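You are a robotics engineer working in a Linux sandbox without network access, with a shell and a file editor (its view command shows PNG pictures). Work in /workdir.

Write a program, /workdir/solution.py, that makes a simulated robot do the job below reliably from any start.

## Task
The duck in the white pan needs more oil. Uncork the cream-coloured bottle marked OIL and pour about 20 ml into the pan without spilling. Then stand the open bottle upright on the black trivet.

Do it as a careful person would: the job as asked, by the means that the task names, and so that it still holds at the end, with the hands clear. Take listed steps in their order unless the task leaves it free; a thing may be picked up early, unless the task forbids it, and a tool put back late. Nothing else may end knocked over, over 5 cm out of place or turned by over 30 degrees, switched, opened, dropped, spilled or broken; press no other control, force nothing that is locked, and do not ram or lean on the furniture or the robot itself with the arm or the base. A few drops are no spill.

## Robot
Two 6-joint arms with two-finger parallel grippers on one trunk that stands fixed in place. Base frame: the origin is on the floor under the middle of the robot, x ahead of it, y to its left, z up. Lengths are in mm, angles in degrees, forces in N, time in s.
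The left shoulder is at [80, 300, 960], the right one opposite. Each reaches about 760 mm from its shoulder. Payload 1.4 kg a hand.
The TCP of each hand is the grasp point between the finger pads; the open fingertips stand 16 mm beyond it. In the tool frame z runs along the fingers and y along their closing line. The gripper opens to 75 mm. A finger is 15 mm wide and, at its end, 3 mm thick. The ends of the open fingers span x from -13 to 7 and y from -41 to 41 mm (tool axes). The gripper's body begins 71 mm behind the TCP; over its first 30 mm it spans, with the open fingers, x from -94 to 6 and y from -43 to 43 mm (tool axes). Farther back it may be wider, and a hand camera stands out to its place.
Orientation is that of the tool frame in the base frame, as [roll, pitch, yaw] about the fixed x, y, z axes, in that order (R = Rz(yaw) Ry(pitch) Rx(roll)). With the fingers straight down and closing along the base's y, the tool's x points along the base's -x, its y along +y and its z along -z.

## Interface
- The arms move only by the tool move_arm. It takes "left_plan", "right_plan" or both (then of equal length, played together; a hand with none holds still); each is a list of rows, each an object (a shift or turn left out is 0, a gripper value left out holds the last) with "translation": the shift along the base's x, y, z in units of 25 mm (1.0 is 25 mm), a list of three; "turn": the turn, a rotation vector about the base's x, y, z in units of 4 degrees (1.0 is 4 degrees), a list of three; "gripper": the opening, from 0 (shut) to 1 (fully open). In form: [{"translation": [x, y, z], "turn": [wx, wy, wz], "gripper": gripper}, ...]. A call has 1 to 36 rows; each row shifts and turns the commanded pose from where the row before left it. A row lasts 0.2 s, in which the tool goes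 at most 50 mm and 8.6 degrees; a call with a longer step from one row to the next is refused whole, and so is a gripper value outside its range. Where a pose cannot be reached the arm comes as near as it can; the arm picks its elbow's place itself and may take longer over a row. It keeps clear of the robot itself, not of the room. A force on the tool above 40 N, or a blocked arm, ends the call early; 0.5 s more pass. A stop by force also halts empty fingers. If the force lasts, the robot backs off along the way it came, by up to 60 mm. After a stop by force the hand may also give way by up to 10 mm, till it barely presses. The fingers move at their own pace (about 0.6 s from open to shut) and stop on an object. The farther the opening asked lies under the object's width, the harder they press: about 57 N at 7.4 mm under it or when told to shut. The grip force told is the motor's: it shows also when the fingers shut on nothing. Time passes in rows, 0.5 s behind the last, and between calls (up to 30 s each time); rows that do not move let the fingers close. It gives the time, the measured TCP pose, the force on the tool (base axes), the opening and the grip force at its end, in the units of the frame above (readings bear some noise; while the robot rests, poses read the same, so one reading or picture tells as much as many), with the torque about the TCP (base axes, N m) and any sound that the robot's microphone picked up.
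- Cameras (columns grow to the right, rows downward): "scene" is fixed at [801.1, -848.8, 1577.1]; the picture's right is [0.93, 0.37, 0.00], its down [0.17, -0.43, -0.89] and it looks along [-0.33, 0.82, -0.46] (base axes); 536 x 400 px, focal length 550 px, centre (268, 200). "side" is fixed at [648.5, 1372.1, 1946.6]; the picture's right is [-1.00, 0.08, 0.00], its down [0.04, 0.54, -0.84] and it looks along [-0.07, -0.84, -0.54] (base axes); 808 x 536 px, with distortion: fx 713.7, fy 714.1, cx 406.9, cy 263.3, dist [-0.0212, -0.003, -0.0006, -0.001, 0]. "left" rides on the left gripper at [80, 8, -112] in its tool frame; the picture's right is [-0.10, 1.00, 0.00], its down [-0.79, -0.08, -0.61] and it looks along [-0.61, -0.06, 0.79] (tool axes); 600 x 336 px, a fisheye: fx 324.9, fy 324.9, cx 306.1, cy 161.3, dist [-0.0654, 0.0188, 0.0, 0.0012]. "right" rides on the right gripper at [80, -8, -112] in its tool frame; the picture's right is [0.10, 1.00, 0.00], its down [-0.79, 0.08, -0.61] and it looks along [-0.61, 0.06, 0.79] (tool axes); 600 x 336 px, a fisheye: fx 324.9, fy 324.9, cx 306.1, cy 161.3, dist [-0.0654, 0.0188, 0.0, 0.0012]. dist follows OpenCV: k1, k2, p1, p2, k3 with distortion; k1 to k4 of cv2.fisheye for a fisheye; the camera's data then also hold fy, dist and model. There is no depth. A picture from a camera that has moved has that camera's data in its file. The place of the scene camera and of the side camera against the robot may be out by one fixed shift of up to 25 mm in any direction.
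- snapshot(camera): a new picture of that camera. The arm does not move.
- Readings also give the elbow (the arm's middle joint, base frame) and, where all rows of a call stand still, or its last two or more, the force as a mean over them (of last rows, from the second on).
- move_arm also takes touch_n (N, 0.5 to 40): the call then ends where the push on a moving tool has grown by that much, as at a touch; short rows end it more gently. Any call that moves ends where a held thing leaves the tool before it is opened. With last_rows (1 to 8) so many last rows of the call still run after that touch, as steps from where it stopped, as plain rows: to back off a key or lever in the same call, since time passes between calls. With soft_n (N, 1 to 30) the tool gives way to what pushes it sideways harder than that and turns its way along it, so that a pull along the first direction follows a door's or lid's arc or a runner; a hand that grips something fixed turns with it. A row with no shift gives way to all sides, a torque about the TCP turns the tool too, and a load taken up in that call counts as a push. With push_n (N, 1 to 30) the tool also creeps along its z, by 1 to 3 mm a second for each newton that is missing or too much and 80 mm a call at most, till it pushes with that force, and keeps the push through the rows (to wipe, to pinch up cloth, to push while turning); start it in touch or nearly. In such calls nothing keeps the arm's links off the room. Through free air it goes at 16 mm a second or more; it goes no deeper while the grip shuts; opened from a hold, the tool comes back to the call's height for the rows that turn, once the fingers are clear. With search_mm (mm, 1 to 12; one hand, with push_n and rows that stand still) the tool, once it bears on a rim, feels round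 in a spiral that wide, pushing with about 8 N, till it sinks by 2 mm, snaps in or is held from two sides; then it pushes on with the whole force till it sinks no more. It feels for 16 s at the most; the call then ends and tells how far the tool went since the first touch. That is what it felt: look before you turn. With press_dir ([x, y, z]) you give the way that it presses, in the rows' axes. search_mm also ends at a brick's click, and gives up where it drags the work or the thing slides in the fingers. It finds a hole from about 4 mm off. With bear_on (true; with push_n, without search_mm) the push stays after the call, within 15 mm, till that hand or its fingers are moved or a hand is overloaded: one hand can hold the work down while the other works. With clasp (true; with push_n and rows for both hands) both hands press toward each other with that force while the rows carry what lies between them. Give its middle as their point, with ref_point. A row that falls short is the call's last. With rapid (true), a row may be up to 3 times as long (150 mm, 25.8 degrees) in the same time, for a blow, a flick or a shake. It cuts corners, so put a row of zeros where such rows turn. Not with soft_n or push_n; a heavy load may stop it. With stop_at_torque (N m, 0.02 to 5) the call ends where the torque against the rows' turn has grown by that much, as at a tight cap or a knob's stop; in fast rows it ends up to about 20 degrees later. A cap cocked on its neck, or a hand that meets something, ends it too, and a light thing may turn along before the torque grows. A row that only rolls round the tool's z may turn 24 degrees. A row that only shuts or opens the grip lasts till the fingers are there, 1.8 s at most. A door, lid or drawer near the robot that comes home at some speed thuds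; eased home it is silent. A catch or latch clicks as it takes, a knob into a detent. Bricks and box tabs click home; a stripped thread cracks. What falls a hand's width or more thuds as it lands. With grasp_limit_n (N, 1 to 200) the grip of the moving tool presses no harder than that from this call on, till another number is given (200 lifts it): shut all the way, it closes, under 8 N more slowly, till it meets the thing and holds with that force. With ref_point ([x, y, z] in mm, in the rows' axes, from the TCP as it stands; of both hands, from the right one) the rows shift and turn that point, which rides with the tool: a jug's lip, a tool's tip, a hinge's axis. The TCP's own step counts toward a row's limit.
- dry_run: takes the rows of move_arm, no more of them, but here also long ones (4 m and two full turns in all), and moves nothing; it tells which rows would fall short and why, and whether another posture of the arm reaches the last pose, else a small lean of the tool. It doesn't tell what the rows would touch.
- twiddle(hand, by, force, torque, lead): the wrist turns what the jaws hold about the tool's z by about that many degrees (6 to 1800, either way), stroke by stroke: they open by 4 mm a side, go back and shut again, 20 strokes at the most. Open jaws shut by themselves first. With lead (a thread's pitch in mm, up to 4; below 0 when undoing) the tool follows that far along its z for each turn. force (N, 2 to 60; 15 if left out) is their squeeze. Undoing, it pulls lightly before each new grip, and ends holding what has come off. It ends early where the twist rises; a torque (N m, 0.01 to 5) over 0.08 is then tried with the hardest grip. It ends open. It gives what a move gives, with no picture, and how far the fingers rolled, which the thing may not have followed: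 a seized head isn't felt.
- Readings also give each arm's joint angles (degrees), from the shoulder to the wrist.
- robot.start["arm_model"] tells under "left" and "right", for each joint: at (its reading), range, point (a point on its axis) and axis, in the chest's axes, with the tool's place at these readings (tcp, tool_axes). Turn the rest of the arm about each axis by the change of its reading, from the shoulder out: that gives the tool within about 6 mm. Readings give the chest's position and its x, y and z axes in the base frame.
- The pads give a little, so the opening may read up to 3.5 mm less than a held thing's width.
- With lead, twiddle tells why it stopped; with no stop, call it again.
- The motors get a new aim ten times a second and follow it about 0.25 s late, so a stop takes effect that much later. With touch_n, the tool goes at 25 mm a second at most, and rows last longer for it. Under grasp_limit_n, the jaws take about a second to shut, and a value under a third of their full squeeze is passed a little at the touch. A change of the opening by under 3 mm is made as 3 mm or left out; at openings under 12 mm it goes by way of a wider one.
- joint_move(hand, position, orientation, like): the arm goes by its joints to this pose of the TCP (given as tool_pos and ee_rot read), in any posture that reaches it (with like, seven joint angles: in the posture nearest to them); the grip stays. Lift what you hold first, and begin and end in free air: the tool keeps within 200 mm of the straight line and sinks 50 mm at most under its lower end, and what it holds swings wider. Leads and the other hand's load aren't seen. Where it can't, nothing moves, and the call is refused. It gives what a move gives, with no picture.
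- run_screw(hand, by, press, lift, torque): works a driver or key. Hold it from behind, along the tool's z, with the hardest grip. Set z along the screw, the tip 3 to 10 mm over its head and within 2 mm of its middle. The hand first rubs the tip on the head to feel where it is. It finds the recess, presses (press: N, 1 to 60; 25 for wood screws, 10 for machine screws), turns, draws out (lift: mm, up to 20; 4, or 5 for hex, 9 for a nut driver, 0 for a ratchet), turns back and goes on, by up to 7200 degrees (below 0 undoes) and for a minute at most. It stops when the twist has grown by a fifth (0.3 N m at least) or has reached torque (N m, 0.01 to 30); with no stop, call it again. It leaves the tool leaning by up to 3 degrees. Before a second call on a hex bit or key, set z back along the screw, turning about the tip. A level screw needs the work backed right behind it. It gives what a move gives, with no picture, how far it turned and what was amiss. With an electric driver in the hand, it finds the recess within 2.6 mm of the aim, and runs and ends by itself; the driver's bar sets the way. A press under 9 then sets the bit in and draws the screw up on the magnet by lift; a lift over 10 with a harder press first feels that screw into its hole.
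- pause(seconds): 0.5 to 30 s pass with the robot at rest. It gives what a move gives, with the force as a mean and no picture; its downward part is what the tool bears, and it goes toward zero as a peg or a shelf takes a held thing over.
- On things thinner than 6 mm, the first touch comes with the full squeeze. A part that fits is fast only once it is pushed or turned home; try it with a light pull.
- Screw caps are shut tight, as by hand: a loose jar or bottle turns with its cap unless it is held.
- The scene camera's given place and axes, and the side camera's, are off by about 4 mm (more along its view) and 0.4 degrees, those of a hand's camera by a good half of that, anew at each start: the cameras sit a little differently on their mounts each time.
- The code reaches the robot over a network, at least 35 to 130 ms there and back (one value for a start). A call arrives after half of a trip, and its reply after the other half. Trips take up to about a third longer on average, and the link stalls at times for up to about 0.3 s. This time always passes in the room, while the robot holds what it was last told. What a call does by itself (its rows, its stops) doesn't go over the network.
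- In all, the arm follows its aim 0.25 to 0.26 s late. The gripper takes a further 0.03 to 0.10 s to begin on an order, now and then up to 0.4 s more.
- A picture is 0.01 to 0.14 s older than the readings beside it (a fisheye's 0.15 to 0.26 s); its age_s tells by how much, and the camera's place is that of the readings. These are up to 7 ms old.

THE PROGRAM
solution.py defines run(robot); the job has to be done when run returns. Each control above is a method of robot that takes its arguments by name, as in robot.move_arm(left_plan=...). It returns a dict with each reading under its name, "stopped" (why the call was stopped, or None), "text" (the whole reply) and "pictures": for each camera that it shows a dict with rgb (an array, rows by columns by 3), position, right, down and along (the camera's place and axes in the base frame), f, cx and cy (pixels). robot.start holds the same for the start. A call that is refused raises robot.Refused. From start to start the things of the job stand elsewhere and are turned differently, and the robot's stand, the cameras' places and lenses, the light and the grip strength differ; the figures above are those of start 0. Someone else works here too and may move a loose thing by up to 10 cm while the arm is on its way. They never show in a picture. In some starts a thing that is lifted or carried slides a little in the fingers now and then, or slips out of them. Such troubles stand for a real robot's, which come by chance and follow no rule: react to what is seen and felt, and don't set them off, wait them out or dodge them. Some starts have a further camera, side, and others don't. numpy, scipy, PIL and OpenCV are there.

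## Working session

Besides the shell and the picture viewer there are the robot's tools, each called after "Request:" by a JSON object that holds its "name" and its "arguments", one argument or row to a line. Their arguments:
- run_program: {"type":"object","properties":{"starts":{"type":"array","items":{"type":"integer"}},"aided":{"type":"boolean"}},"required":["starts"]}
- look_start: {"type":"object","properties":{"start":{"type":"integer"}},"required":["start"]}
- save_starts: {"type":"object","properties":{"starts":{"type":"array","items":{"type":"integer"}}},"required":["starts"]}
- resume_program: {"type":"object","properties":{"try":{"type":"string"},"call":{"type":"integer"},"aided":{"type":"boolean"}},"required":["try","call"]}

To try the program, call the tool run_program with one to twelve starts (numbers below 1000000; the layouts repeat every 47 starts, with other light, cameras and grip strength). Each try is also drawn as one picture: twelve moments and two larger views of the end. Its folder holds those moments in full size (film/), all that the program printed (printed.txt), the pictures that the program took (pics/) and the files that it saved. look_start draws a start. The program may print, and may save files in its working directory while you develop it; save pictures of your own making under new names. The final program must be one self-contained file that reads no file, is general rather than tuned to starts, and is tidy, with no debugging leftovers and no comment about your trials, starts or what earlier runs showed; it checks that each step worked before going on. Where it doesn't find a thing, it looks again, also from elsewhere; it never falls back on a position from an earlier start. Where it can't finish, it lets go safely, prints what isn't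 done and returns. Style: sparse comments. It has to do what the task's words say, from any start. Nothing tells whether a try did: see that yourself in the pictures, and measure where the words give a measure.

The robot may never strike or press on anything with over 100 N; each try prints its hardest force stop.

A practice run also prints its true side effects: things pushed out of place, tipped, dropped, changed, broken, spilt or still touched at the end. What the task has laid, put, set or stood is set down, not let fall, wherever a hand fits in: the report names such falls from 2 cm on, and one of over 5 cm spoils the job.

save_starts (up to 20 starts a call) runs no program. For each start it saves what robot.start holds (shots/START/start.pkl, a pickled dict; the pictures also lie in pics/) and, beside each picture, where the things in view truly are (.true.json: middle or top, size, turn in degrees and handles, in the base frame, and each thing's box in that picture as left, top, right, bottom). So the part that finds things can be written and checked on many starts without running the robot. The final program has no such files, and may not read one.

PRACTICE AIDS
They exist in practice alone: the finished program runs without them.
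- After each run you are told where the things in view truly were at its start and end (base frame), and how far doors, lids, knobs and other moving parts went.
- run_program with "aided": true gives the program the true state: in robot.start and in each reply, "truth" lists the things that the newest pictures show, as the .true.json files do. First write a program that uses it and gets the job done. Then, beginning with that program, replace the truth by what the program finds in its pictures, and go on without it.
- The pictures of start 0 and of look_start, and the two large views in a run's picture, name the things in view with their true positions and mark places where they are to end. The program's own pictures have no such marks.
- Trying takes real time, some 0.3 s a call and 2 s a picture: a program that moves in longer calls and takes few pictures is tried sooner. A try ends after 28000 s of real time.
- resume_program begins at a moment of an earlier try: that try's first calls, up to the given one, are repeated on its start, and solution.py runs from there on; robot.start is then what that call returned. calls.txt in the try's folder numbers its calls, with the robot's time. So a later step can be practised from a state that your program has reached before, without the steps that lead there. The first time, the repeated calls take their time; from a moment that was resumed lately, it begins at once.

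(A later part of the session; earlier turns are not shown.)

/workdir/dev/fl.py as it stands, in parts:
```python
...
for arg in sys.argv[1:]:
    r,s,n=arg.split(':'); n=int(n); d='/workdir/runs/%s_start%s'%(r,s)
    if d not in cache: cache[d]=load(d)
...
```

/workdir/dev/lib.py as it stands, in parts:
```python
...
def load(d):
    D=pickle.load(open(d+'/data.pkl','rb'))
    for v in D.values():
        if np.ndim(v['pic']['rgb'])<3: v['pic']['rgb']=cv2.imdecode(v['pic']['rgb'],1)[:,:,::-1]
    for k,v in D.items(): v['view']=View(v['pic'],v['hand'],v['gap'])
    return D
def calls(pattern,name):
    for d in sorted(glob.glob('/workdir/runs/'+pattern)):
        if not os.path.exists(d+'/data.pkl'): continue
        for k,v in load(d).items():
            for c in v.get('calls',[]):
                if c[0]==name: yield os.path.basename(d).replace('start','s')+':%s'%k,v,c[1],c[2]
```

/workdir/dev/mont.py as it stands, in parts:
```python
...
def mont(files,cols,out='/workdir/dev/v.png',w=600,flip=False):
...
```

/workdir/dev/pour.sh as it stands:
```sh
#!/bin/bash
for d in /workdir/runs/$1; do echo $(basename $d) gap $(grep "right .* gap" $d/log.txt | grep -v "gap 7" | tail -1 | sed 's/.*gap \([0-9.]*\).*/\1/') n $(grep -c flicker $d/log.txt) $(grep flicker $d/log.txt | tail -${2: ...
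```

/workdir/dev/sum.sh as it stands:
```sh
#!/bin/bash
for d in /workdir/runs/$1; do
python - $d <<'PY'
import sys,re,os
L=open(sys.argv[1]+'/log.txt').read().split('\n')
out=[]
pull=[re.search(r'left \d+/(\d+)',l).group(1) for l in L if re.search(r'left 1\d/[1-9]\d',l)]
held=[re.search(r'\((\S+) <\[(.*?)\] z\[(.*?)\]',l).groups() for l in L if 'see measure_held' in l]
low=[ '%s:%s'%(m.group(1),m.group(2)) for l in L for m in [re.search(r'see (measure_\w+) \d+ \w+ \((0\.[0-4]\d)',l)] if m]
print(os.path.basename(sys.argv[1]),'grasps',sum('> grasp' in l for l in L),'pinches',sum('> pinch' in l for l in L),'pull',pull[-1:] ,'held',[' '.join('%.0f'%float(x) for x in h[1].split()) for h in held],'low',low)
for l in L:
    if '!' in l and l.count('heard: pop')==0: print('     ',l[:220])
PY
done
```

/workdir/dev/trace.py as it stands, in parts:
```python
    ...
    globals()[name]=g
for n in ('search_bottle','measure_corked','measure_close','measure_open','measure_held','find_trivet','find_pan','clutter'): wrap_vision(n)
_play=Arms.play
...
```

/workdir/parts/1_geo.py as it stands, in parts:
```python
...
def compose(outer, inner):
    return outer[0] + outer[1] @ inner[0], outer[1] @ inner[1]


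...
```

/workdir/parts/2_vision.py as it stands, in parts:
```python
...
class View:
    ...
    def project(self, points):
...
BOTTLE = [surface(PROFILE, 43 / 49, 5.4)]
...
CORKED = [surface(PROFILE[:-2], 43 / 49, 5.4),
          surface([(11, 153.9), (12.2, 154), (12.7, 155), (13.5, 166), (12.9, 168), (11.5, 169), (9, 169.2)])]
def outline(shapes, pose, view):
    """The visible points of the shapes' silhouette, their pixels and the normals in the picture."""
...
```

Request:
{"name": "run_program", "arguments": {
  "starts": [15,16,17,18],
  "aided": true
}}

```text
start 15: the program ran to its end; ended at 245 s after 310 calls; force stops 0; side effects: spilled 17 ml or g; oil is still touched; something was spilt; picture: runs/035_start15/film.png
truly, at the start (base frame, mm): oil bottle middle [439.0, -269.0, 976.0], turned 136.0 degrees; shallow casserole pan middle [820.0, -210.0, 934.0], turned -90.0 degrees; trivet top [453.0, -52.0, 918.0], turned -6.0 degrees; cork stopper middle [439.0, -269.0, 1055.0], turned 136.0 degrees; trivet middle [453.0, -52.0, 909.0], turned -6.0 degrees; right zone key middle [674.0, -350.0, 905.0], slid to -0.0 (shut 0.0, open 2.0); middle zone key middle [674.0, -295.0, 905.0], slid to -0.0 (shut 0.0, open 2.0); top drawer unit drawer middle [690.0, 250.0, 777.0], slid to 0.0 (shut 0.0, open 635.0); left zone key middle [674.0, -240.0, 905.0], slid to -0.0 (shut 0.0, open 2.0); top pan drawer unit pan drawer middle [689.0, -450.0, 776.0], slid to 0.0 (shut 0.0, open 635.0); plus key middle [674.0, -175.0, 905.0], slid to -0.0 (shut 0.0, open 2.0); duck piece middle [715.0, -236.0, 921.0], turned -90.0 degrees; duck piece middle [730.0, -290.0, 921.0], turned -90.0 degrees; minus key middle [674.0, -135.0, 905.0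], slid to -0.0 (shut 0.0, open 2.0)
truly, at the end (base frame, mm): oil bottle middle [552.0, -225.0, 1101.0], turned -173.0 degrees; shallow casserole pan middle [820.0, -210.0, 934.0], turned -90.0 degrees; trivet top [453.0, -52.0, 918.0], turned -6.0 degrees; left zone key middle [674.0, -240.0, 905.0], slid to -0.0 (shut 0.0, open 2.0); plus key middle [674.0, -175.0, 905.0], slid to -0.0 (shut 0.0, open 2.0); middle zone key middle [674.0, -295.0, 905.0], slid to -0.0 (shut 0.0, open 2.0); cork stopper middle [465.0, 175.0, 913.0], turned -14.0 degrees; duck piece middle [715.0, -236.0, 921.0], turned -90.0 degrees; minus key middle [674.0, -135.0, 905.0], slid to -0.0 (shut 0.0, open 2.0); duck piece middle [718.0, -146.0, 924.0], turned -90.0 degrees; duck piece middle [735.0, -207.0, 919.0], turned -90.0 degrees; duck piece middle [730.0, -290.0, 921.0], turned -90.0 degrees; right zone key middle [674.0, -350.0, 905.0], slid to -0.0 (shut 0.0, open 2.0); duck piece middle [740.0, -254.0, 923.0], turned -90.0 degrees; trivet middle [453.0, -52.0, 909.0], turned -6.0 degrees; hob power key middle [674.0, -90.0, 905.0], slid to -0.0 (shut 0.0, open 2.0)
truly, parts that move: right zone key slides from 0 (shut) to 2 (open) mm: -0 at the start, -0 to -0 on the way, -0 at the end; middle zone key slides from 0 (shut) to 2 (open) mm: -0 at the start, -0 to -0 on the way, -0 at the end; top drawer unit drawer slides from 0 (shut) to 635 (open) mm: 0 at the start, 0 to 0 on the way, 0 at the end; left zone key slides from 0 (shut) to 2 (open) mm: -0 at the start, -0 to -0 on the way, -0 at the end; top pan drawer unit pan drawer slides from 0 (shut) to 635 (open) mm: 0 at the start, 0 to 0 on the way, 0 at the end; plus key slides from 0 (shut) to 2 (open) mm: -0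 at the start, -0 to -0 on the way, -0 at the end; minus key slides from 0 (shut) to 2 (open) mm: -0 at the start, -0 to -0 on the way, -0 at the end; hob power key slides from 0 (shut) to 2 (open) mm: -0 at the start, -0 to -0 on the way, -0 at the end

start 16: the program ran to its end; ended at 159 s after 264 calls; force stops 0; side effects: spilled 20 ml or g; oil is still touched; something was spilt; picture: runs/035_start16/film.png
truly, at the start (base frame, mm): oil bottle middle [502.0, -92.0, 976.0], turned 103.0 degrees; shallow casserole pan middle [770.0, -60.0, 934.0], turned -90.0 degrees; trivet top [438.0, 88.0, 918.0], turned -78.0 degrees; trivet middle [438.0, 88.0, 909.0], turned -78.0 degrees; hob power key middle [624.0, 60.0, 905.0], slid to -0.0 (shut 0.0, open 2.0); top drawer unit drawer middle [640.0, 400.0, 777.0], slid to 0.0 (shut 0.0, open 635.0); slotted turner middle [758.0, 267.0, 916.0], turned -2.0 degrees; cork stopper middle [502.0, -92.0, 1055.0], turned 103.0 degrees; steel mixing bowl middle [715.0, 450.0, 950.0], turned -90.0 degrees; minus key middle [624.0, 15.0, 905.0], slid to -0.0 (shut 0.0, open 2.0)
truly, at the end (base frame, mm): oil bottle middle [545.0, -227.0, 1098.0], turned 98.0 degrees; shallow casserole pan middle [770.0, -60.0, 934.0], turned -90.0 degrees; trivet top [438.0, 88.0, 918.0], turned -78.0 degrees; right zone key middle [624.0, -200.0, 905.0], slid to -0.0 (shut 0.0, open 2.0); middle zone key middle [624.0, -145.0, 905.0], slid to -0.0 (shut 0.0, open 2.0); duck piece middle [680.0, -140.0, 921.0], turned -90.0 degrees; duck piece middle [704.0, -158.0, 924.0], turned -90.0 degrees; left zone key middle [624.0, -90.0, 905.0], slid to -0.0 (shut 0.0, open 2.0); duck piece middle [665.0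, -86.0, 921.0], turned -90.0 degrees; duck piece middle [690.0, -104.0, 923.0], turned -90.0 degrees; duck piece middle [704.0, -120.0, 920.0], turned -90.0 degrees; trivet middle [438.0, 88.0, 909.0], turned -78.0 degrees; duck piece middle [728.0, -144.0, 922.0], turned -90.0 degrees; cork stopper middle [453.0, 320.0, 913.0], turned -89.0 degrees; duck piece middle [685.0, -57.0, 919.0], turned -90.0 degrees; spoon rest middle [743.0, -275.0, 915.0], turned -89.0 degrees
truly, parts that move: hob power key slides from 0 (shut) to 2 (open) mm: -0 at the start, -0 to -0 on the way, -0 at the end; top drawer unit drawer slides from 0 (shut) to 635 (open) mm: 0 at the start, 0 to 0 on the way, 0 at the end; minus key slides from 0 (shut) to 2 (open) mm: -0 at the start, -0 to -0 on the way, -0 at the end; middle zone key slides from 0 (shut) to 2 (open) mm: -0 at the start, -0 to -0 on the way, -0 at the end; right zone key slides from 0 (shut) to 2 (open) mm: -0 at the start, -0 to -0 on the way, -0 at the end; left zone key slides from 0 (shut) to 2 (open) mm: -0 at the start, -0 to -0 on the way, -0 at the end; plus key slides from 0 (shut) to 2 (open) mm: -0 at the start, -0 to -0 on the way, -0 at the end

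start 17: the program ran to its end; ended at 139 s after 140 calls; force stops 0; side effects: spilled 18 ml or g; oil is still touched; something was spilt; picture: runs/035_start17/film.png
truly, at the start (base frame, mm): oil bottle middle [417.0, -194.0, 976.0], turned -1.0 degrees; shallow casserole pan middle [770.0, -160.0, 934.0], turned -90.0 degrees; trivet top [423.0, 123.0, 918.0], turned -148.0 degrees; trivet middle [423.0, 123.0, 909.0], turned -148.0 degrees; cork stopper middle [417.0, -194.0, 1055.0], turned -1.0 degrees; steel mixing bowl middle [715.0, 350.0, 950.0], turned -90.0 degrees; top drawer unit drawer middle [640.0, 300.0, 777.0], slid to 0.0 (shut 0.0, open 635.0); right zone key middle [624.0, -300.0, 905.0], slid to -0.0 (shut 0.0, open 2.0)
truly, at the end (base frame, mm): oil bottle middle [541.0, -224.0, 1080.0], turned 8.0 degrees; shallow casserole pan middle [770.0, -160.0, 934.0], turned -90.0 degrees; trivet top [423.0, 123.0, 918.0], turned -148.0 degrees; middle zone key middle [624.0, -245.0, 905.0], slid to -0.0 (shut 0.0, open 2.0); left zone key middle [624.0, -190.0, 905.0], slid to -0.0 (shut 0.0, open 2.0); duck piece middle [665.0, -186.0, 921.0], turned -90.0 degrees; right zone key middle [624.0, -300.0, 905.0], slid to -0.0 (shut 0.0, open 2.0); duck piece middle [680.0, -240.0, 921.0], turned -90.0 degrees; plus key middle [624.0, -125.0, 905.0], slid to -0.0 (shut 0.0, open 2.0); duck piece middle [690.0, -204.0, 923.0], turned -90.0 degrees; duck piece middle [685.0, -157.0, 919.0], turned -90.0 degrees; duck piece middle [704.0, -258.0, 924.0], turned -90.0 degrees; duck piece middle [704.0, -220.0, 920.0], turned -90.0 degrees; minus key middle [624.0, -85.0, 905.0], slid to -0.0 (shut 0.0, open 2.0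); duck piece middle [668.0, -96.0, 924.0], turned -90.0 degrees; duck piece middle [709.0, -173.0, 918.0], turned -90.0 degrees
truly, parts that move: top drawer unit drawer slides from 0 (shut) to 635 (open) mm: 0 at the start, 0 to 0 on the way, 0 at the end; right zone key slides from 0 (shut) to 2 (open) mm: -0 at the start, -0 to -0 on the way, -0 at the end; middle zone key slides from 0 (shut) to 2 (open) mm: -0 at the start, -0 to -0 on the way, -0 at the end; left zone key slides from 0 (shut) to 2 (open) mm: -0 at the start, -0 to -0 on the way, -0 at the end; plus key slides from 0 (shut) to 2 (open) mm: -0 at the start, -0 to -0 on the way, -0 at the end; minus key slides from 0 (shut) to 2 (open) mm: -0 at the start, -0 to -0 on the way, -0 at the end; hob power key slides from 0 (shut) to 2 (open) mm: -0 at the start, -0 to -0 on the way, -0 at the end

start 18: the program ran to its end; ended at 146 s after 123 calls; force stops 0; side effects: none; picture: runs/035_start18/film.png
truly, at the start (base frame, mm): oil bottle middle [389.0, -152.0, 976.0], turned -60.0 degrees; shallow casserole pan middle [770.0, -60.0, 934.0], turned -90.0 degrees; trivet top [436.0, 58.0, 918.0], turned -11.0 degrees; trivet middle [436.0, 58.0, 909.0], turned -11.0 degrees; cork stopper middle [389.0, -152.0, 1055.0], turned -60.0 degrees; hob power key middle [624.0, 60.0, 905.0], slid to -0.0 (shut 0.0, open 2.0); top drawer unit drawer middle [640.0, 400.0, 777.0], slid to 0.0 (shut 0.0, open 635.0); slotted turner middle [758.0, 267.0, 916.0], turned -2.0 degrees; steel mixing bowl middle [715.0, 450.0, 950.0], turned -90.0 degrees; minus key middle [624.0, 15.0, 905.0], slid to -0.0 (shut 0.0, open 2.0)
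truly, at the end (base frame, mm): oil bottle middle [394.0, -151.0, 976.0], turned -66.0 degrees; shallow casserole pan middle [770.0, -60.0, 934.0], turned -90.0 degrees; trivet top [436.0, 58.0, 918.0], turned -11.0 degrees; cork stopper middle [394.0, -151.0, 1055.0], turned -66.0 degrees; trivet middle [436.0, 58.0, 909.0], turned -11.0 degrees; right zone key middle [624.0, -200.0, 905.0], slid to -0.0 (shut 0.0, open 2.0); middle zone key middle [624.0, -145.0, 905.0], slid to -0.0 (shut 0.0, open 2.0); left zone key middle [624.0, -90.0, 905.0], slid to -0.0 (shut 0.0, open 2.0); plus key middle [624.0, -25.0, 905.0], slid to -0.0 (shut 0.0, open 2.0); duck piece middle [665.0, -86.0, 921.0], turned -90.0 degrees; duck piece middle [680.0, -140.0, 921.0], turned -90.0 degrees; minus key middle [624.0, 15.0, 905.0], slid to -0.0 (shut 0.0, open 2.0); hob power key middle [624.0, 60.0, 905.0], slid to -0.0 (shut 0.0, open 2.0); duck piece middle [690.0, -104.0, 923.0], turned -90.0 degrees; duck piece middle [668.0, 4.0, 924.0], turned -90.0 degrees; duck piece middle [704.0, -158.0, 924.0], turned -90.0 degrees
truly, parts that move: hob power key slides from 0 (shut) to 2 (open) mm: -0 at the start, -0 to -0 on the way, -0 at the end; top drawer unit drawer slides from 0 (shut) to 635 (open) mm: 0 at the start, 0 to 0 on the way, 0 at the end; minus key slides from 0 (shut) to 2 (open) mm: -0 at the start, -0 to -0 on the way, -0 at the end; right zone key slides from 0 (shut) to 2 (open) mm: -0 at the start, -0 to -0 on the way, -0 at the end; middle zone key slides from 0 (shut) to 2 (open) mm: -0 at the start, -0 to -0 on the way, -0 at the end; left zone key slides from 0 (shut) to 2 (open) mm: -0 at the start, -0 to -0 on the way, -0 at the end; plus key slides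 from 0 (shut) to 2 (open) mm: -0 at the start, -0 to -0 on the way, -0 at the end
Not done: uncork the bottle, pour the oil, stand the bottle on the trivet (the cork could not be drawn).
```

```bash
cd /workdir; dev/sum.sh '035*'; dev/pour.sh '035*' 5; cut -c1-200 runs/035_start18/log.txt | sed -n '/< take_bottle/,$p' | head -70
```

```text
035_start15 grasps 3 pinches 1 pull ['12'] held ['81 -0 25', '88 -0 18', '79 0 28', '80 1 26', '83 0 26', '85 0 26'] low ['measure_held:0.49', 'measure_close:0.47', 'measure_close:0.46', 'measure_held:0.49', 'measure_held:0.46', 'measure_held:0.49']
        29.8    ! stopped in row 6 (right hand): the held thing left the tool; the commanded pose is now the measured one ['stopped in row 6 (right hand): the held thing left the tool; the commanded pose is now the measured on
        67.0    ! stopped in row 6 (right hand): the held thing left the tool; the commanded pose is now the measured one ['stopped in row 6 (right hand): the held thing left the tool; the commanded pose is now the measured on
035_start16 grasps 1 pinches 1 pull ['20'] held ['80 -1 28', '82 -2 26', '80 -2 26', '81 -2 32'] low ['measure_held:0.37', 'measure_held:0.49']
035_start17 grasps 1 pinches 1 pull ['20'] held ['82 -0 25', '82 0 22', '81 1 21', '79 -2 23'] low ['measure_held:0.41', 'measure_held:0.45', 'measure_held:0.39', 'measure_held:0.42']
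035_start18 grasps 1 pinches 5 pull [] held ['81 -2 26', '81 -0 27', '80 -1 28', '79 -0 30', '79 -0 31', '78 -1 33'] low ['measure_held:0.45', 'measure_held:0.44', 'measure_held:0.40', 'measure_held:0.45', 'measure_held:0.46']
035_start15 gap 42.7 n 29 157@85.6[1,2,3,3]85 162@86.2[2,2,2,2]86 167@86.7[10,2,2,2]86 172@87.3[18,16,13,9]87 177@89.6[20,36,43,48]89
035_start16 gap 48.4 n 32 150@89.3[1,1,1,1]87 155@89.7[1,1,1,1]88 160@90.2[5,16,1,1]88 165@90.7[8,20,21,19]89 170@93.5[28,22,30,15]91
035_start17 gap 42.6 n 11 46@85.8[1,0,0,0]84 51@86.3[0,0,0,0]84 56@86.7[0,0,0,0]84 61@87.1[20,12,9,9]85 66@89.8[41,22,30,31]88
035_start18 gap 48.4 n 0
  21.0 < take_bottle None
  21.0 < secure None
  24.2      right 13/1 [ 432.5 -119.4 1131.6] head 86 pitch 28.0 gap 48.4 F [-5.2, 1.5, -6.5] q [  9.  16.  64.  78.  30. -88.]
  25.6      right 4/1 [ 431.8 -114.9 1112.7] head 85 pitch 29.8 gap 48.4 F [4.4, -2.0, 0.0] q [ 10.  12.  73.  70.  33. -86.]
  26.6      right 2/1 [ 428.9 -116.3 1113.2] head 84 pitch 30.7 gap 48.4 F [4.8, -1.7, -0.4] q [ 11.  11.  74.  69.  35. -85.]
  26.6 > pinch
  31.3      left 20/1 [ 391.6   71.6 1150.1] head -73 pitch 20.6 gap 75.0 F [1.3, 0.2, 1.2] q [ 20.  -8.  97.  33.  41. -49.]
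  31.3 > home_in left <[ 463.9 -134.7 1037.9] z[-22.6  16.9] h8>   12
  33.1      left 6/1 [ 388.3    1.2 1165.3] head -74 pitch 20.0 gap 75.0 F [-3.0, 2.0, -1.9] q [ 31.  -2.  90.  29.  50. -41.]
  34.1      left 2/1 [ 393.9    0.2 1169.1] head -74 pitch 19.8 gap 75.0 F [-3.4, 1.0, -3.5] q [ 31.  -1.  88.  29.  50. -41.]
  34.1   see measure_corked 8 left (0.794 <[ 459.4 -124.9 1024.4] z[-19.1  18.3] h7>) true [432.0, -115.0, 1097.0] 9.0 28
  35.9      left 4/1 [ 400.8   12.4 1160.2] head -76 pitch 19.4 gap 75.0 F [-0.5, -0.3, 0.9] q [ 28.  -0.  89.  29.  46. -41.]
  36.9      left 2/1 [ 399.8   15.5 1153.1] head -76 pitch 20.3 gap 75.0 F [-0.7, -0.6, -0.7] q [ 27.  -0.  90.  30.  45. -41.]
  36.9   see measure_corked 9 left (0.747 <[ 460.5 -126.2 1025. ] z[-18.8  19.3] h8>) true [432.0, -115.0, 1097.0] 9.0 28
  36.9 < home_in <[ 460.5 -126.2 1025. ] z[-18.8  19.3] h8>
  36.9 > home_in left <[ 460.5 -126.2 1025. ] z[-18.8  19.3] h8>   5
  38.9      left 5/1 [ 401.7  -34.8 1161.6] head -77 pitch 19.1 gap 75.0 F [-2.1, 3.3, -2.4] q [ 34.   6.  83.  27.  49. -35.]
  39.9      left 2/1 [ 402.9  -38.9 1164.8] head -76 pitch 18.9 gap 75.0 F [-2.5, 2.8, -2.4] q [ 34.   6.  83.  26.  51. -35.]
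  39.9   see measure_close 10 left (0.679 <[ 458.1 -128.5 1025.1] z[-18.9  19.3] h8>) true [432.0, -115.0, 1097.0] 9.0 28
  39.9 < home_in <[ 458.1 -128.5 1025.1] z[-18.9  19.3] h8>
  41.6      left 4/1 [ 403.5  -64.8 1176.4] head -76 pitch 18.2 gap 75.0 F [-3.5, 3.2, -4.5] q [ 38.   9.  77.  26.  54. -33.]
  42.7      left 2/1 [ 402.5  -64.6 1173.5] head -76 pitch 18.9 gap 75.0 F [-2.3, 1.9, -2.3] q [ 38.  10.  77.  27.  54. -33.]
  42.7 > grip left 0
  44.2 < grip 0.000
  44.2 < pinch False
  44.2 > release_cork
  44.2 > grip left 75
  45.6 < grip 74.800
  47.4      left 6/1 [ 387.9    3.7 1229.3] head -76 pitch 20.0 gap 74.8 F [-0.3, -1.9, -2.9] q [ 30.   6.  65.  47.  47. -38.]
  47.4 < release_cork None
  47.4 > secure
  47.4 > held_well 11
  47.4 > check_hold
  47.4   see measure_held 11 right (0.451 <[80.8 -0.3 27.3] z[-55.6  -0.7] h-89>) true [434.0, -119.0, 1096.0] 9.0 28
  47.4 < check_hold None
  47.4 < held_well True
  47.4 < secure None
  48.7      right 2/1 [ 428.6 -116.  1113.5] head 84 pitch 30.7 gap 48.4 F [3.7, -1.0, -0.5] q [ 11.  11.  74.  69.  35. -85.]
  48.7 > pinch
  50.6      left 6/1 [ 388.3   72.1 1159.6] head -74 pitch 21.2 gap 74.8 F [2.3, -0.6, 2.6] q [ 20.  -7.  93.  38.  41. -50.]
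  50.6 > home_in left <[ 462.2 -133.3 1037. ] z[-21.9  16.1] h8>   12
  52.4      left 6/1 [ 389.7    3.3 1169.5] head -74 pitch 20.9 gap 74.8 F [-3.4, 2.1, -2.4] q [ 31.  -1.  87.  32.  50. -42.]
  53.4      left 2/1 [ 394.2   -0.7 1168.8] head -74 pitch 21.2 gap 74.8 F [-2.3, 2.7, -2.7] q [ 31.   0.  86.  32.  51. -42.]
  53.4   see measure_corked 12 left (0.769 <[ 458.1 -124.6 1024.7] z[-18.9  18. ] h7>) true [432.0, -115.0, 1097.0] 9.0 27
  55.2      left 4/1 [ 400.3   11.9 1160.7] head -76 pitch 20.1 gap 74.8 F [-0.5, -0.3, 0.5] q [ 28.   0.  88.  31.  45. -41.]
  56.2      left 2/1 [ 399.5   14.3 1150.8] head -77 pitch 20.9 gap 74.8 F [-4.4, 0.7, -4.3] q [ 28.   0.  89.  31.  45. -41.]
  57.3      left 2/1 [ 399.2   14.4 1153.2] head -77 pitch 20.8 gap 74.8 F [-1.5, -0.6, -1.9] q [ 27.   0.  88.  31.  45. -41.]
  57.3   see measure_corked 13 left (0.772 <[ 460.1 -125.9 1025.4] z[-18.8  19.1] h7>) true [432.0, -115.0, 1097.0] 9.0 27
  57.3 < home_in <[ 460.1 -125.9 1025.4] z[-18.8  19.1] h7>
  57.3 > home_in left <[ 460.1 -125.9 1025.4] z[-18.8  19.1] h7>   5
  59.3      left 5/1 [ 401.1  -35.1 1170.2] head -77 pitch 18.8 gap 74.8 F [-4.4, 4.0, -4.7] q [ 34.   6.  82.  28.  50. -36.]
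  60.3      left 2/1 [ 404.7  -38.2 1169. ] head -77 pitch 18.9 gap 74.8 F [-2.0, 2.1, -1.7] q [ 34.   7.  81.  28.  50. -36.]
  60.3   see measure_close 14 left (0.689 <[ 457.2 -129.  1025.7] z[-18.7  19.1] h7>) true [432.0, -115.0, 1097.0] 9.0 27
  61.6      left 2/1 [ 401.3  -42.  1168.3] head -77 pitch 19.2 gap 74.8 F [-1.5, 1.5, -0.8] q [ 35.   7.  81.  28.  51. -36.]
  61.6   see measure_close 15 left (0.653 <[ 457.3 -127.1 1025.4] z[-18.7  19. ] h7>) true [432.0, -115.0, 1097.0] 9.0 27
  61.6 < home_in <[ 457.3 -127.1 1025.4] z[-18.7  19. ] h7>
  63.4      left 4/1 [ 402.7  -65.6 1175.7] head -76 pitch 19.4 gap 74.8 F [0.5, 1.4, -0.4] q [ 38.  10.  75.  29.  54. -34.]
  63.4 > grip left 0
  65.0 < grip 0.000
  65.0 < pinch False
  65.0 > release_cork
  65.0 > grip left 75
  66.5 < grip 75.000
  68.4      left 6/1 [ 388.2    3.5 1232.6] head -76 pitch 20.4 gap 75.0 F [-2.5, 0.7, -6.3] q [ 30.   7.  62.  49.  48. -38.]
  68.4 < release_cork None
  68.4 > secure
  68.4 > held_well 11
  68.4 > check_hold
  68.4   see measure_held 16 right (0.447 <[79.6 -0.8 28.1] z[-55.4  -0.4] h-90>) true [434.0, -118.0, 1097.0] 8.0 27
  68.4 < check_hold None
```

```bash
cd /workdir; grep -v "     left\|     right\|flicker\|clutter" runs/035_start15/log.txt | cut -c1-170 | grep "measure_held\|> secure\|> tip\|held_well\|> pick_up\|!\|> stand_on"; grep flicker runs/035_start17/log.txt | cut -c1-150
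```

```text
   1.8 > secure
  18.3 > pick_up <[ 439.  -281.4  902.1] z[-1.4  1.9] h135> 402.254
  26.4   see measure_held 8 right (0.493 <[81.  -0.1 25.4] z[-55.7   0.2] h-90>) true [438.0, -268.0, 976.0] 136.0 0
  29.8    ! stopped in row 6 (right hand): the held thing left the tool; the commanded pose is now the measured one ['stopped in row 6 (right hand): the held thing left t
  51.8 > pick_up <[ 459.2 -267.1  916.2] z[-5.  -1.2] h54> 329.843
  63.7   see measure_held 19 right (0.496 <[87.7 -0.  18.3] z[-56.2  -0.2] h-178>) true [451.0, -273.0, 976.0] 143.0 0
  67.0    ! stopped in row 6 (right hand): the held thing left the tool; the commanded pose is now the measured one ['stopped in row 6 (right hand): the held thing left t
  89.5 > pick_up <[ 452.3 -264.4  915.3] z[-2.2 -2.2] h148> 322.979
  95.2   see measure_held 28 right (0.521 <[79.3  0.1 28.3] z[-55.5  -0.7] h179>) true [452.0, -275.0, 976.0] 150.0 1
 128.8    ! None ['heard: pop']
 156.5 > secure 11
 156.5 > held_well 11
 156.5   see measure_held 34 right (0.572 <[80.3  0.6 26. ] z[-55.7  -0.3] h178>) true [436.0, -181.0, 1061.0] -139.0 3
 156.5 < held_well True
 156.5 > tip_over_pan 11
 159.6 > held_well 11
 159.6   see measure_held 35 right (0.466 <[82.6  0.3 25.5] z[-56.   -0.4] h178>) true [549.0, -232.0, 1076.0] -171.0 3
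 159.6 < held_well True
 169.3 > held_well 11
 169.3   see measure_held 36 right (0.491 <[85.4  0.1 26.3] z[-55.8  -0.3] h178>) true [561.0, -233.0, 1017.0] -153.0 74
 169.3 < held_well True
 103.7   flicker 16 t  tilt 83.1 [0, 0, 1, 0] true [544.0, -233.0, 1020.0] 81 read [ 549.1 -231.8 1015.4]
 106.3   flicker 21 t  tilt 83.3 [0, 0, 0, 0] true [544.0, -233.0, 1020.0] 81 read [ 549.1 -231.7 1015.4]
 108.6   flicker 26 t  tilt 84.0 [1, 0, 0, 0] true [544.0, -233.0, 1018.0] 82 read [ 549.  -231.6 1014.4]
 110.9   flicker 31 t  tilt 84.3 [0, 0, 0, 0] true [544.0, -233.0, 1018.0] 82 read [ 548.6 -231.9 1013.5]
 113.1   flicker 36 t  tilt 84.8 [1, 0, 0, 0] true [544.0, -233.0, 1020.0] 83 read [ 549.  -231.7 1014.9]
 115.3   flicker 41 t  tilt 85.3 [1, 0, 0, 0] true [544.0, -232.0, 1020.0] 83 read [ 548.9 -231.2 1015.2]
 117.6   flicker 46 t  tilt 85.8 [1, 0, 0, 0] true [544.0, -232.0, 1019.0] 84 read [ 548.8 -231.4 1014.7]
 119.9   flicker 51 t  tilt 86.3 [0, 0, 0, 0] true [544.0, -232.0, 1020.0] 84 read [ 548.8 -231.2 1015.1]
 122.1   flicker 56 t  tilt 86.7 [0, 0, 0, 0] true [544.0, -232.0, 1020.0] 84 read [ 549.  -231.3 1015.1]
 124.3   flicker 61 t  tilt 87.1 [20, 12, 9, 9] true [544.0, -232.0, 1020.0] 85 read [ 548.9 -231.1 1015.3]
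 126.6   flicker 66 t  tilt 89.8 [41, 22, 30, 31] true [544.0, -231.0, 1021.0] 88 read [ 549.  -230.6 1016.8]
```

```bash
cd /workdir/dev; cat > t16.py <<'E'
from lib import *
ims=[]
for arg in sys.argv[1:]:
    r,s,n=arg.split(':'); v=load('/workdir/runs/%s_start%s'%(r,s))[int(n)]; vw=v['view']
    im=cv2.resize((255*(vw.rgb[:,:,::-1]/255.)**.7).astype(np.uint8),None,fx=2,fy=2,interpolation=cv2.INTER_CUBIC)
    for name,a,res in v['calls']:
        if name.startswith(('measure','search')) and res[1] is not None:
            pose=compose(vw.hand,res[1]) if name=='measure_held' else res[1]
            for p in outline(CORKED if name in('measure_corked','search_bottle') or (name=='measure_close' and len(a)>1 and len(a[0])==2) or (name=='measure_close' and v['camera']=='left') else BOTTLE,pose,vw)[1]: cv2.circle(im,tuple(int(round(2*x+.5)) for x in p),1,(0,255,0),-1)
    if vw.hand is not None: im=im[::-1,::-1].copy()
    cv2.putText(im,arg+' '+' '.join('%s %.2f'%(c[0],c[2][0]) for c in v['calls'] if c[0]!='clutter'),(3,26),0,.9,(255,0,255),2); ims.append(im)
mont(ims,2,w=900)
E
python t16.py 035:18:9 035:18:10 035:17:11 035:17:10; grep "see measure_c.* left" ../runs/035_start1[67]/log.txt | cut -c1-200; ls ../runs/035_start18/film
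```

```text
../runs/035_start16/log.txt:  36.0   see measure_corked 8 left (0.751 <[ 448.3 -143.9 1047.9] z[-19.4  17.9] h6>) true [432.0, -120.0, 1102.0] -174.0 25
../runs/035_start16/log.txt:  38.0   see measure_close 9 left (0.642 <[ 448.4 -142.6 1045.3] z[-19.2  17.8] h6>) true [432.0, -120.0, 1102.0] -174.0 25
../runs/035_start17/log.txt:  37.6   see measure_corked 9 left (0.761 <[ 464.5 -130.3 1043.8] z[-24.7  18.2] h89>) true [427.0, -110.0, 1111.0] 91.0 30
../runs/035_start17/log.txt:  40.7   see measure_close 10 left (0.751 <[ 465.8 -130.9 1045. ] z[-24.7  18.2] h89>) true [427.0, -110.0, 1111.0] 91.0 30
00_0s.png
01_7s.png
02_24s.png
03_37s.png
04_49s.png
05_60s.png
06_77s.png
07_88s.png
08_100s.png
09_114s.png
10_134s.png
11_146s.png
```

View /workdir/dev/v.png

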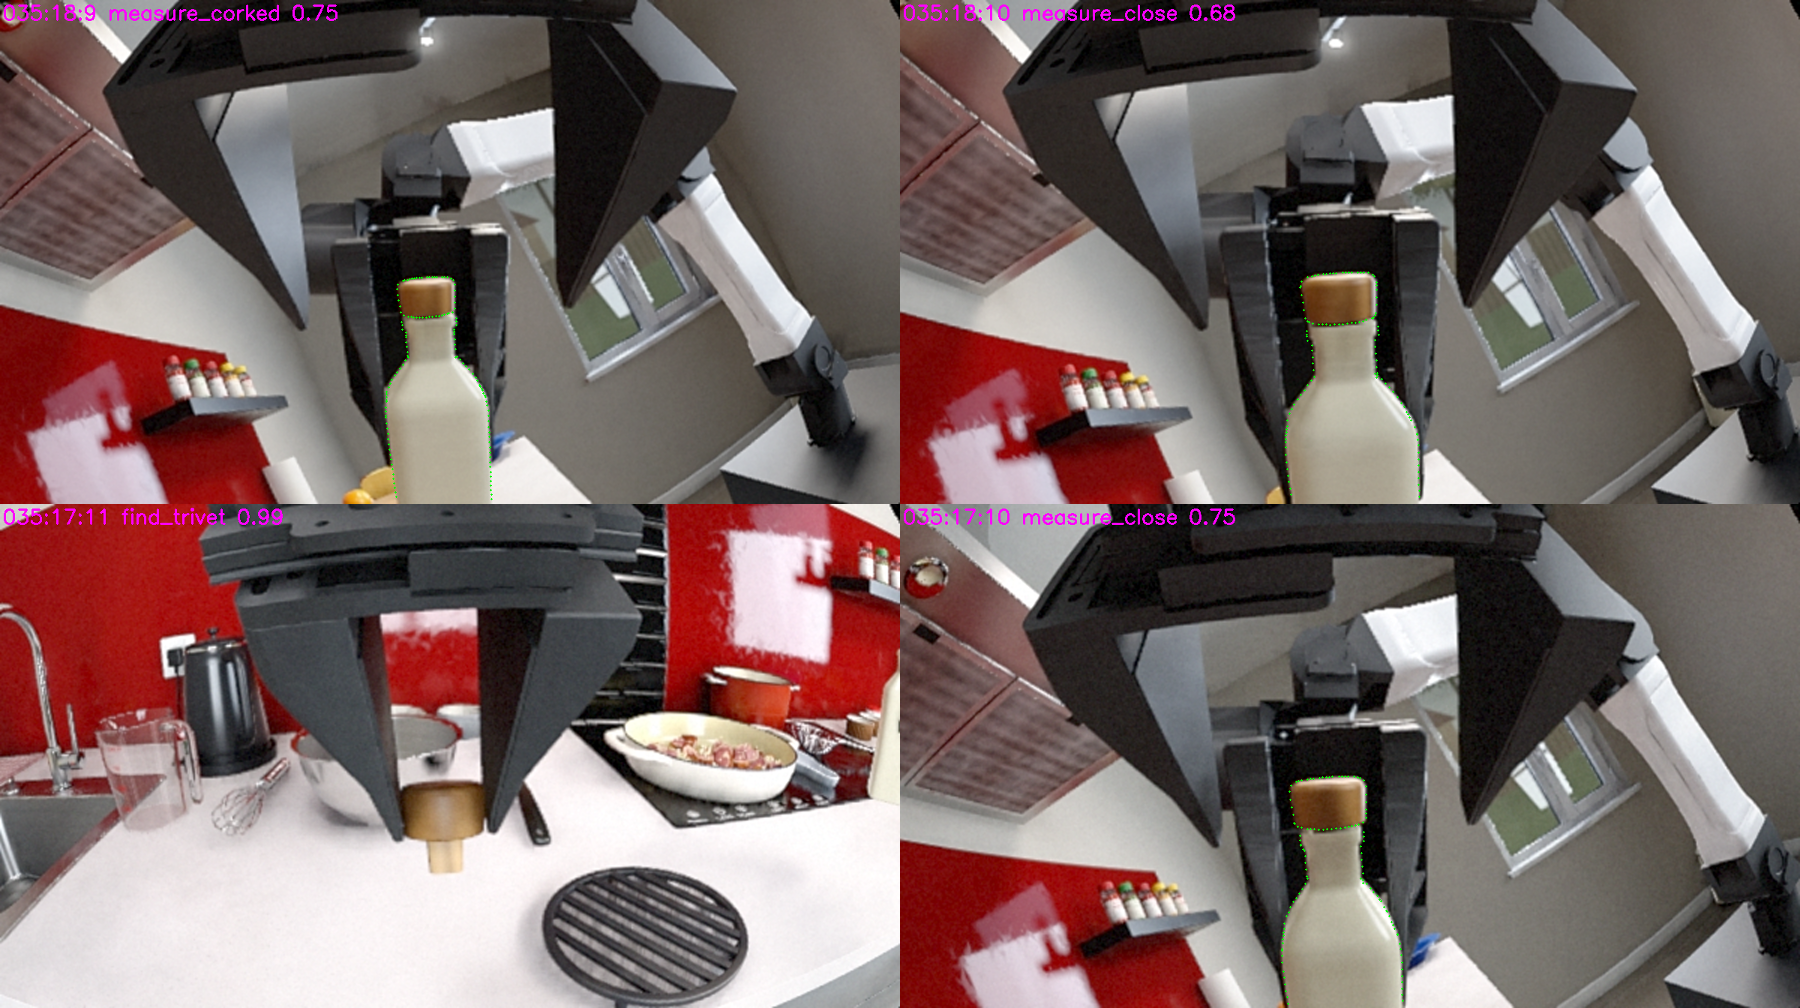

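```bash
cd /workdir/dev; cat > t17.py <<'E'
from lib import *
ims=[]
for tag,v,a,r in calls('03[2345]*','measure_close'):
    if v['camera']!='left': continue
    key=tag.split('_')[1].split(':')[0]
    if key in [k for k,_ in ims]: continue
    vw=v['view']; im=cv2.resize((255*(vw.rgb[:,:,::-1]/255.)**.5).astype(np.uint8),None,fx=3,fy=3,interpolation=cv2.INTER_CUBIC)
    pts=[]
    for y in (-37.5,37.5):
        for x in (-13,-3,7):
            p=vw.project(vw.hand[0]+vw.hand[1]@np.array([x,y,16.])); cv2.circle(im,tuple(int(round(3*c+1)) for c in p),2,(0,255,0),-1); pts.append(p)
    c=np.mean(pts,0)*3; im=im[int(c[1])-70:int(c[1])+110,int(c[0])-310:int(c[0])+310][::-1,::-1].copy()
    cv2.putText(im,tag+' '+str((vw.eye-vw.hand[0])@vw.hand[1]),(3,16),0,.6,(255,0,255),2); ims.append((key,im))
mont([i for _,i in ims],3,w=620)
E
python t17.py
```

```text
(no output)
```

View /workdir/dev/v.png

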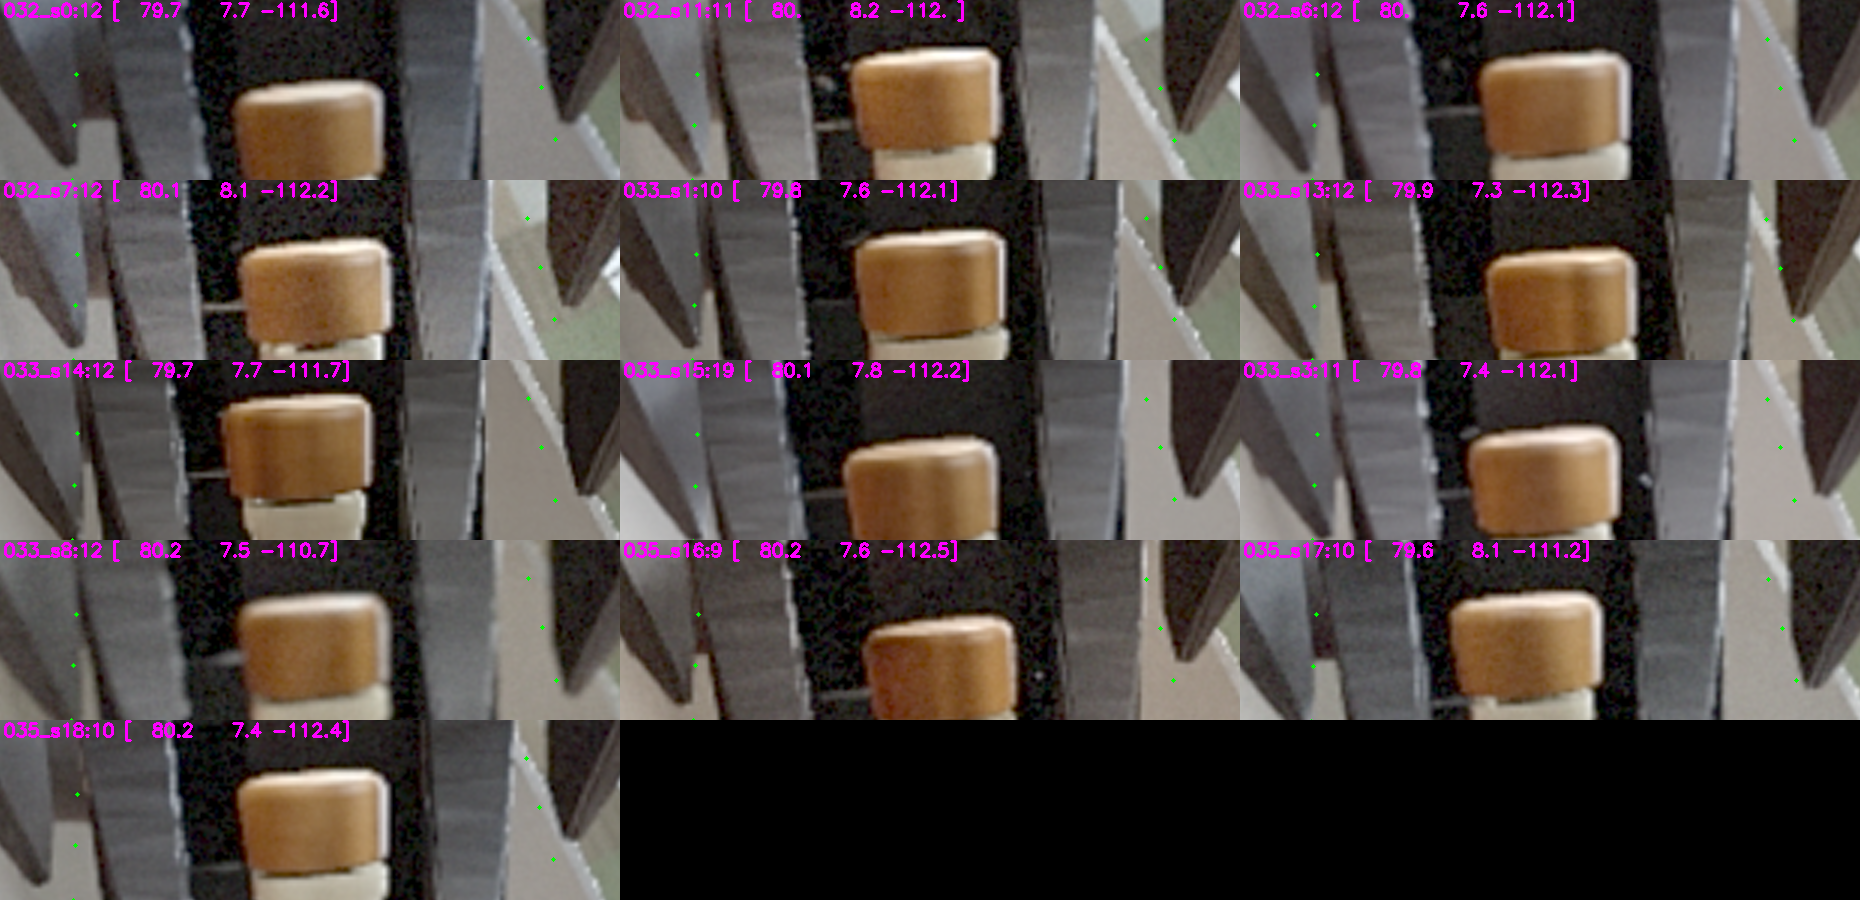

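```bash
cd /workdir; ls shots | tr '\n' ' '; cd dev; python - <<'E'
from lib import *
ims=[]
for s in (0,5,12):
    st=pickle.load(open('/workdir/shots/%d/start.pkl'%s,'rb'))
    for h in ('left','right'):
        ims.append((255*(np.asarray(st['pictures'][h]['rgb'])[:,:,2::-1]/255.)**.6).astype(np.uint8))
mont(ims,2,w=900)
E
```

```text
0 1 10 11 12 13 14 15 16 17 18 19 2 20 21 22 23 24 25 26 27 28 29 3 30 31 32 33 34 35 36 37 38 39 4 5 6 7 8 9 
```

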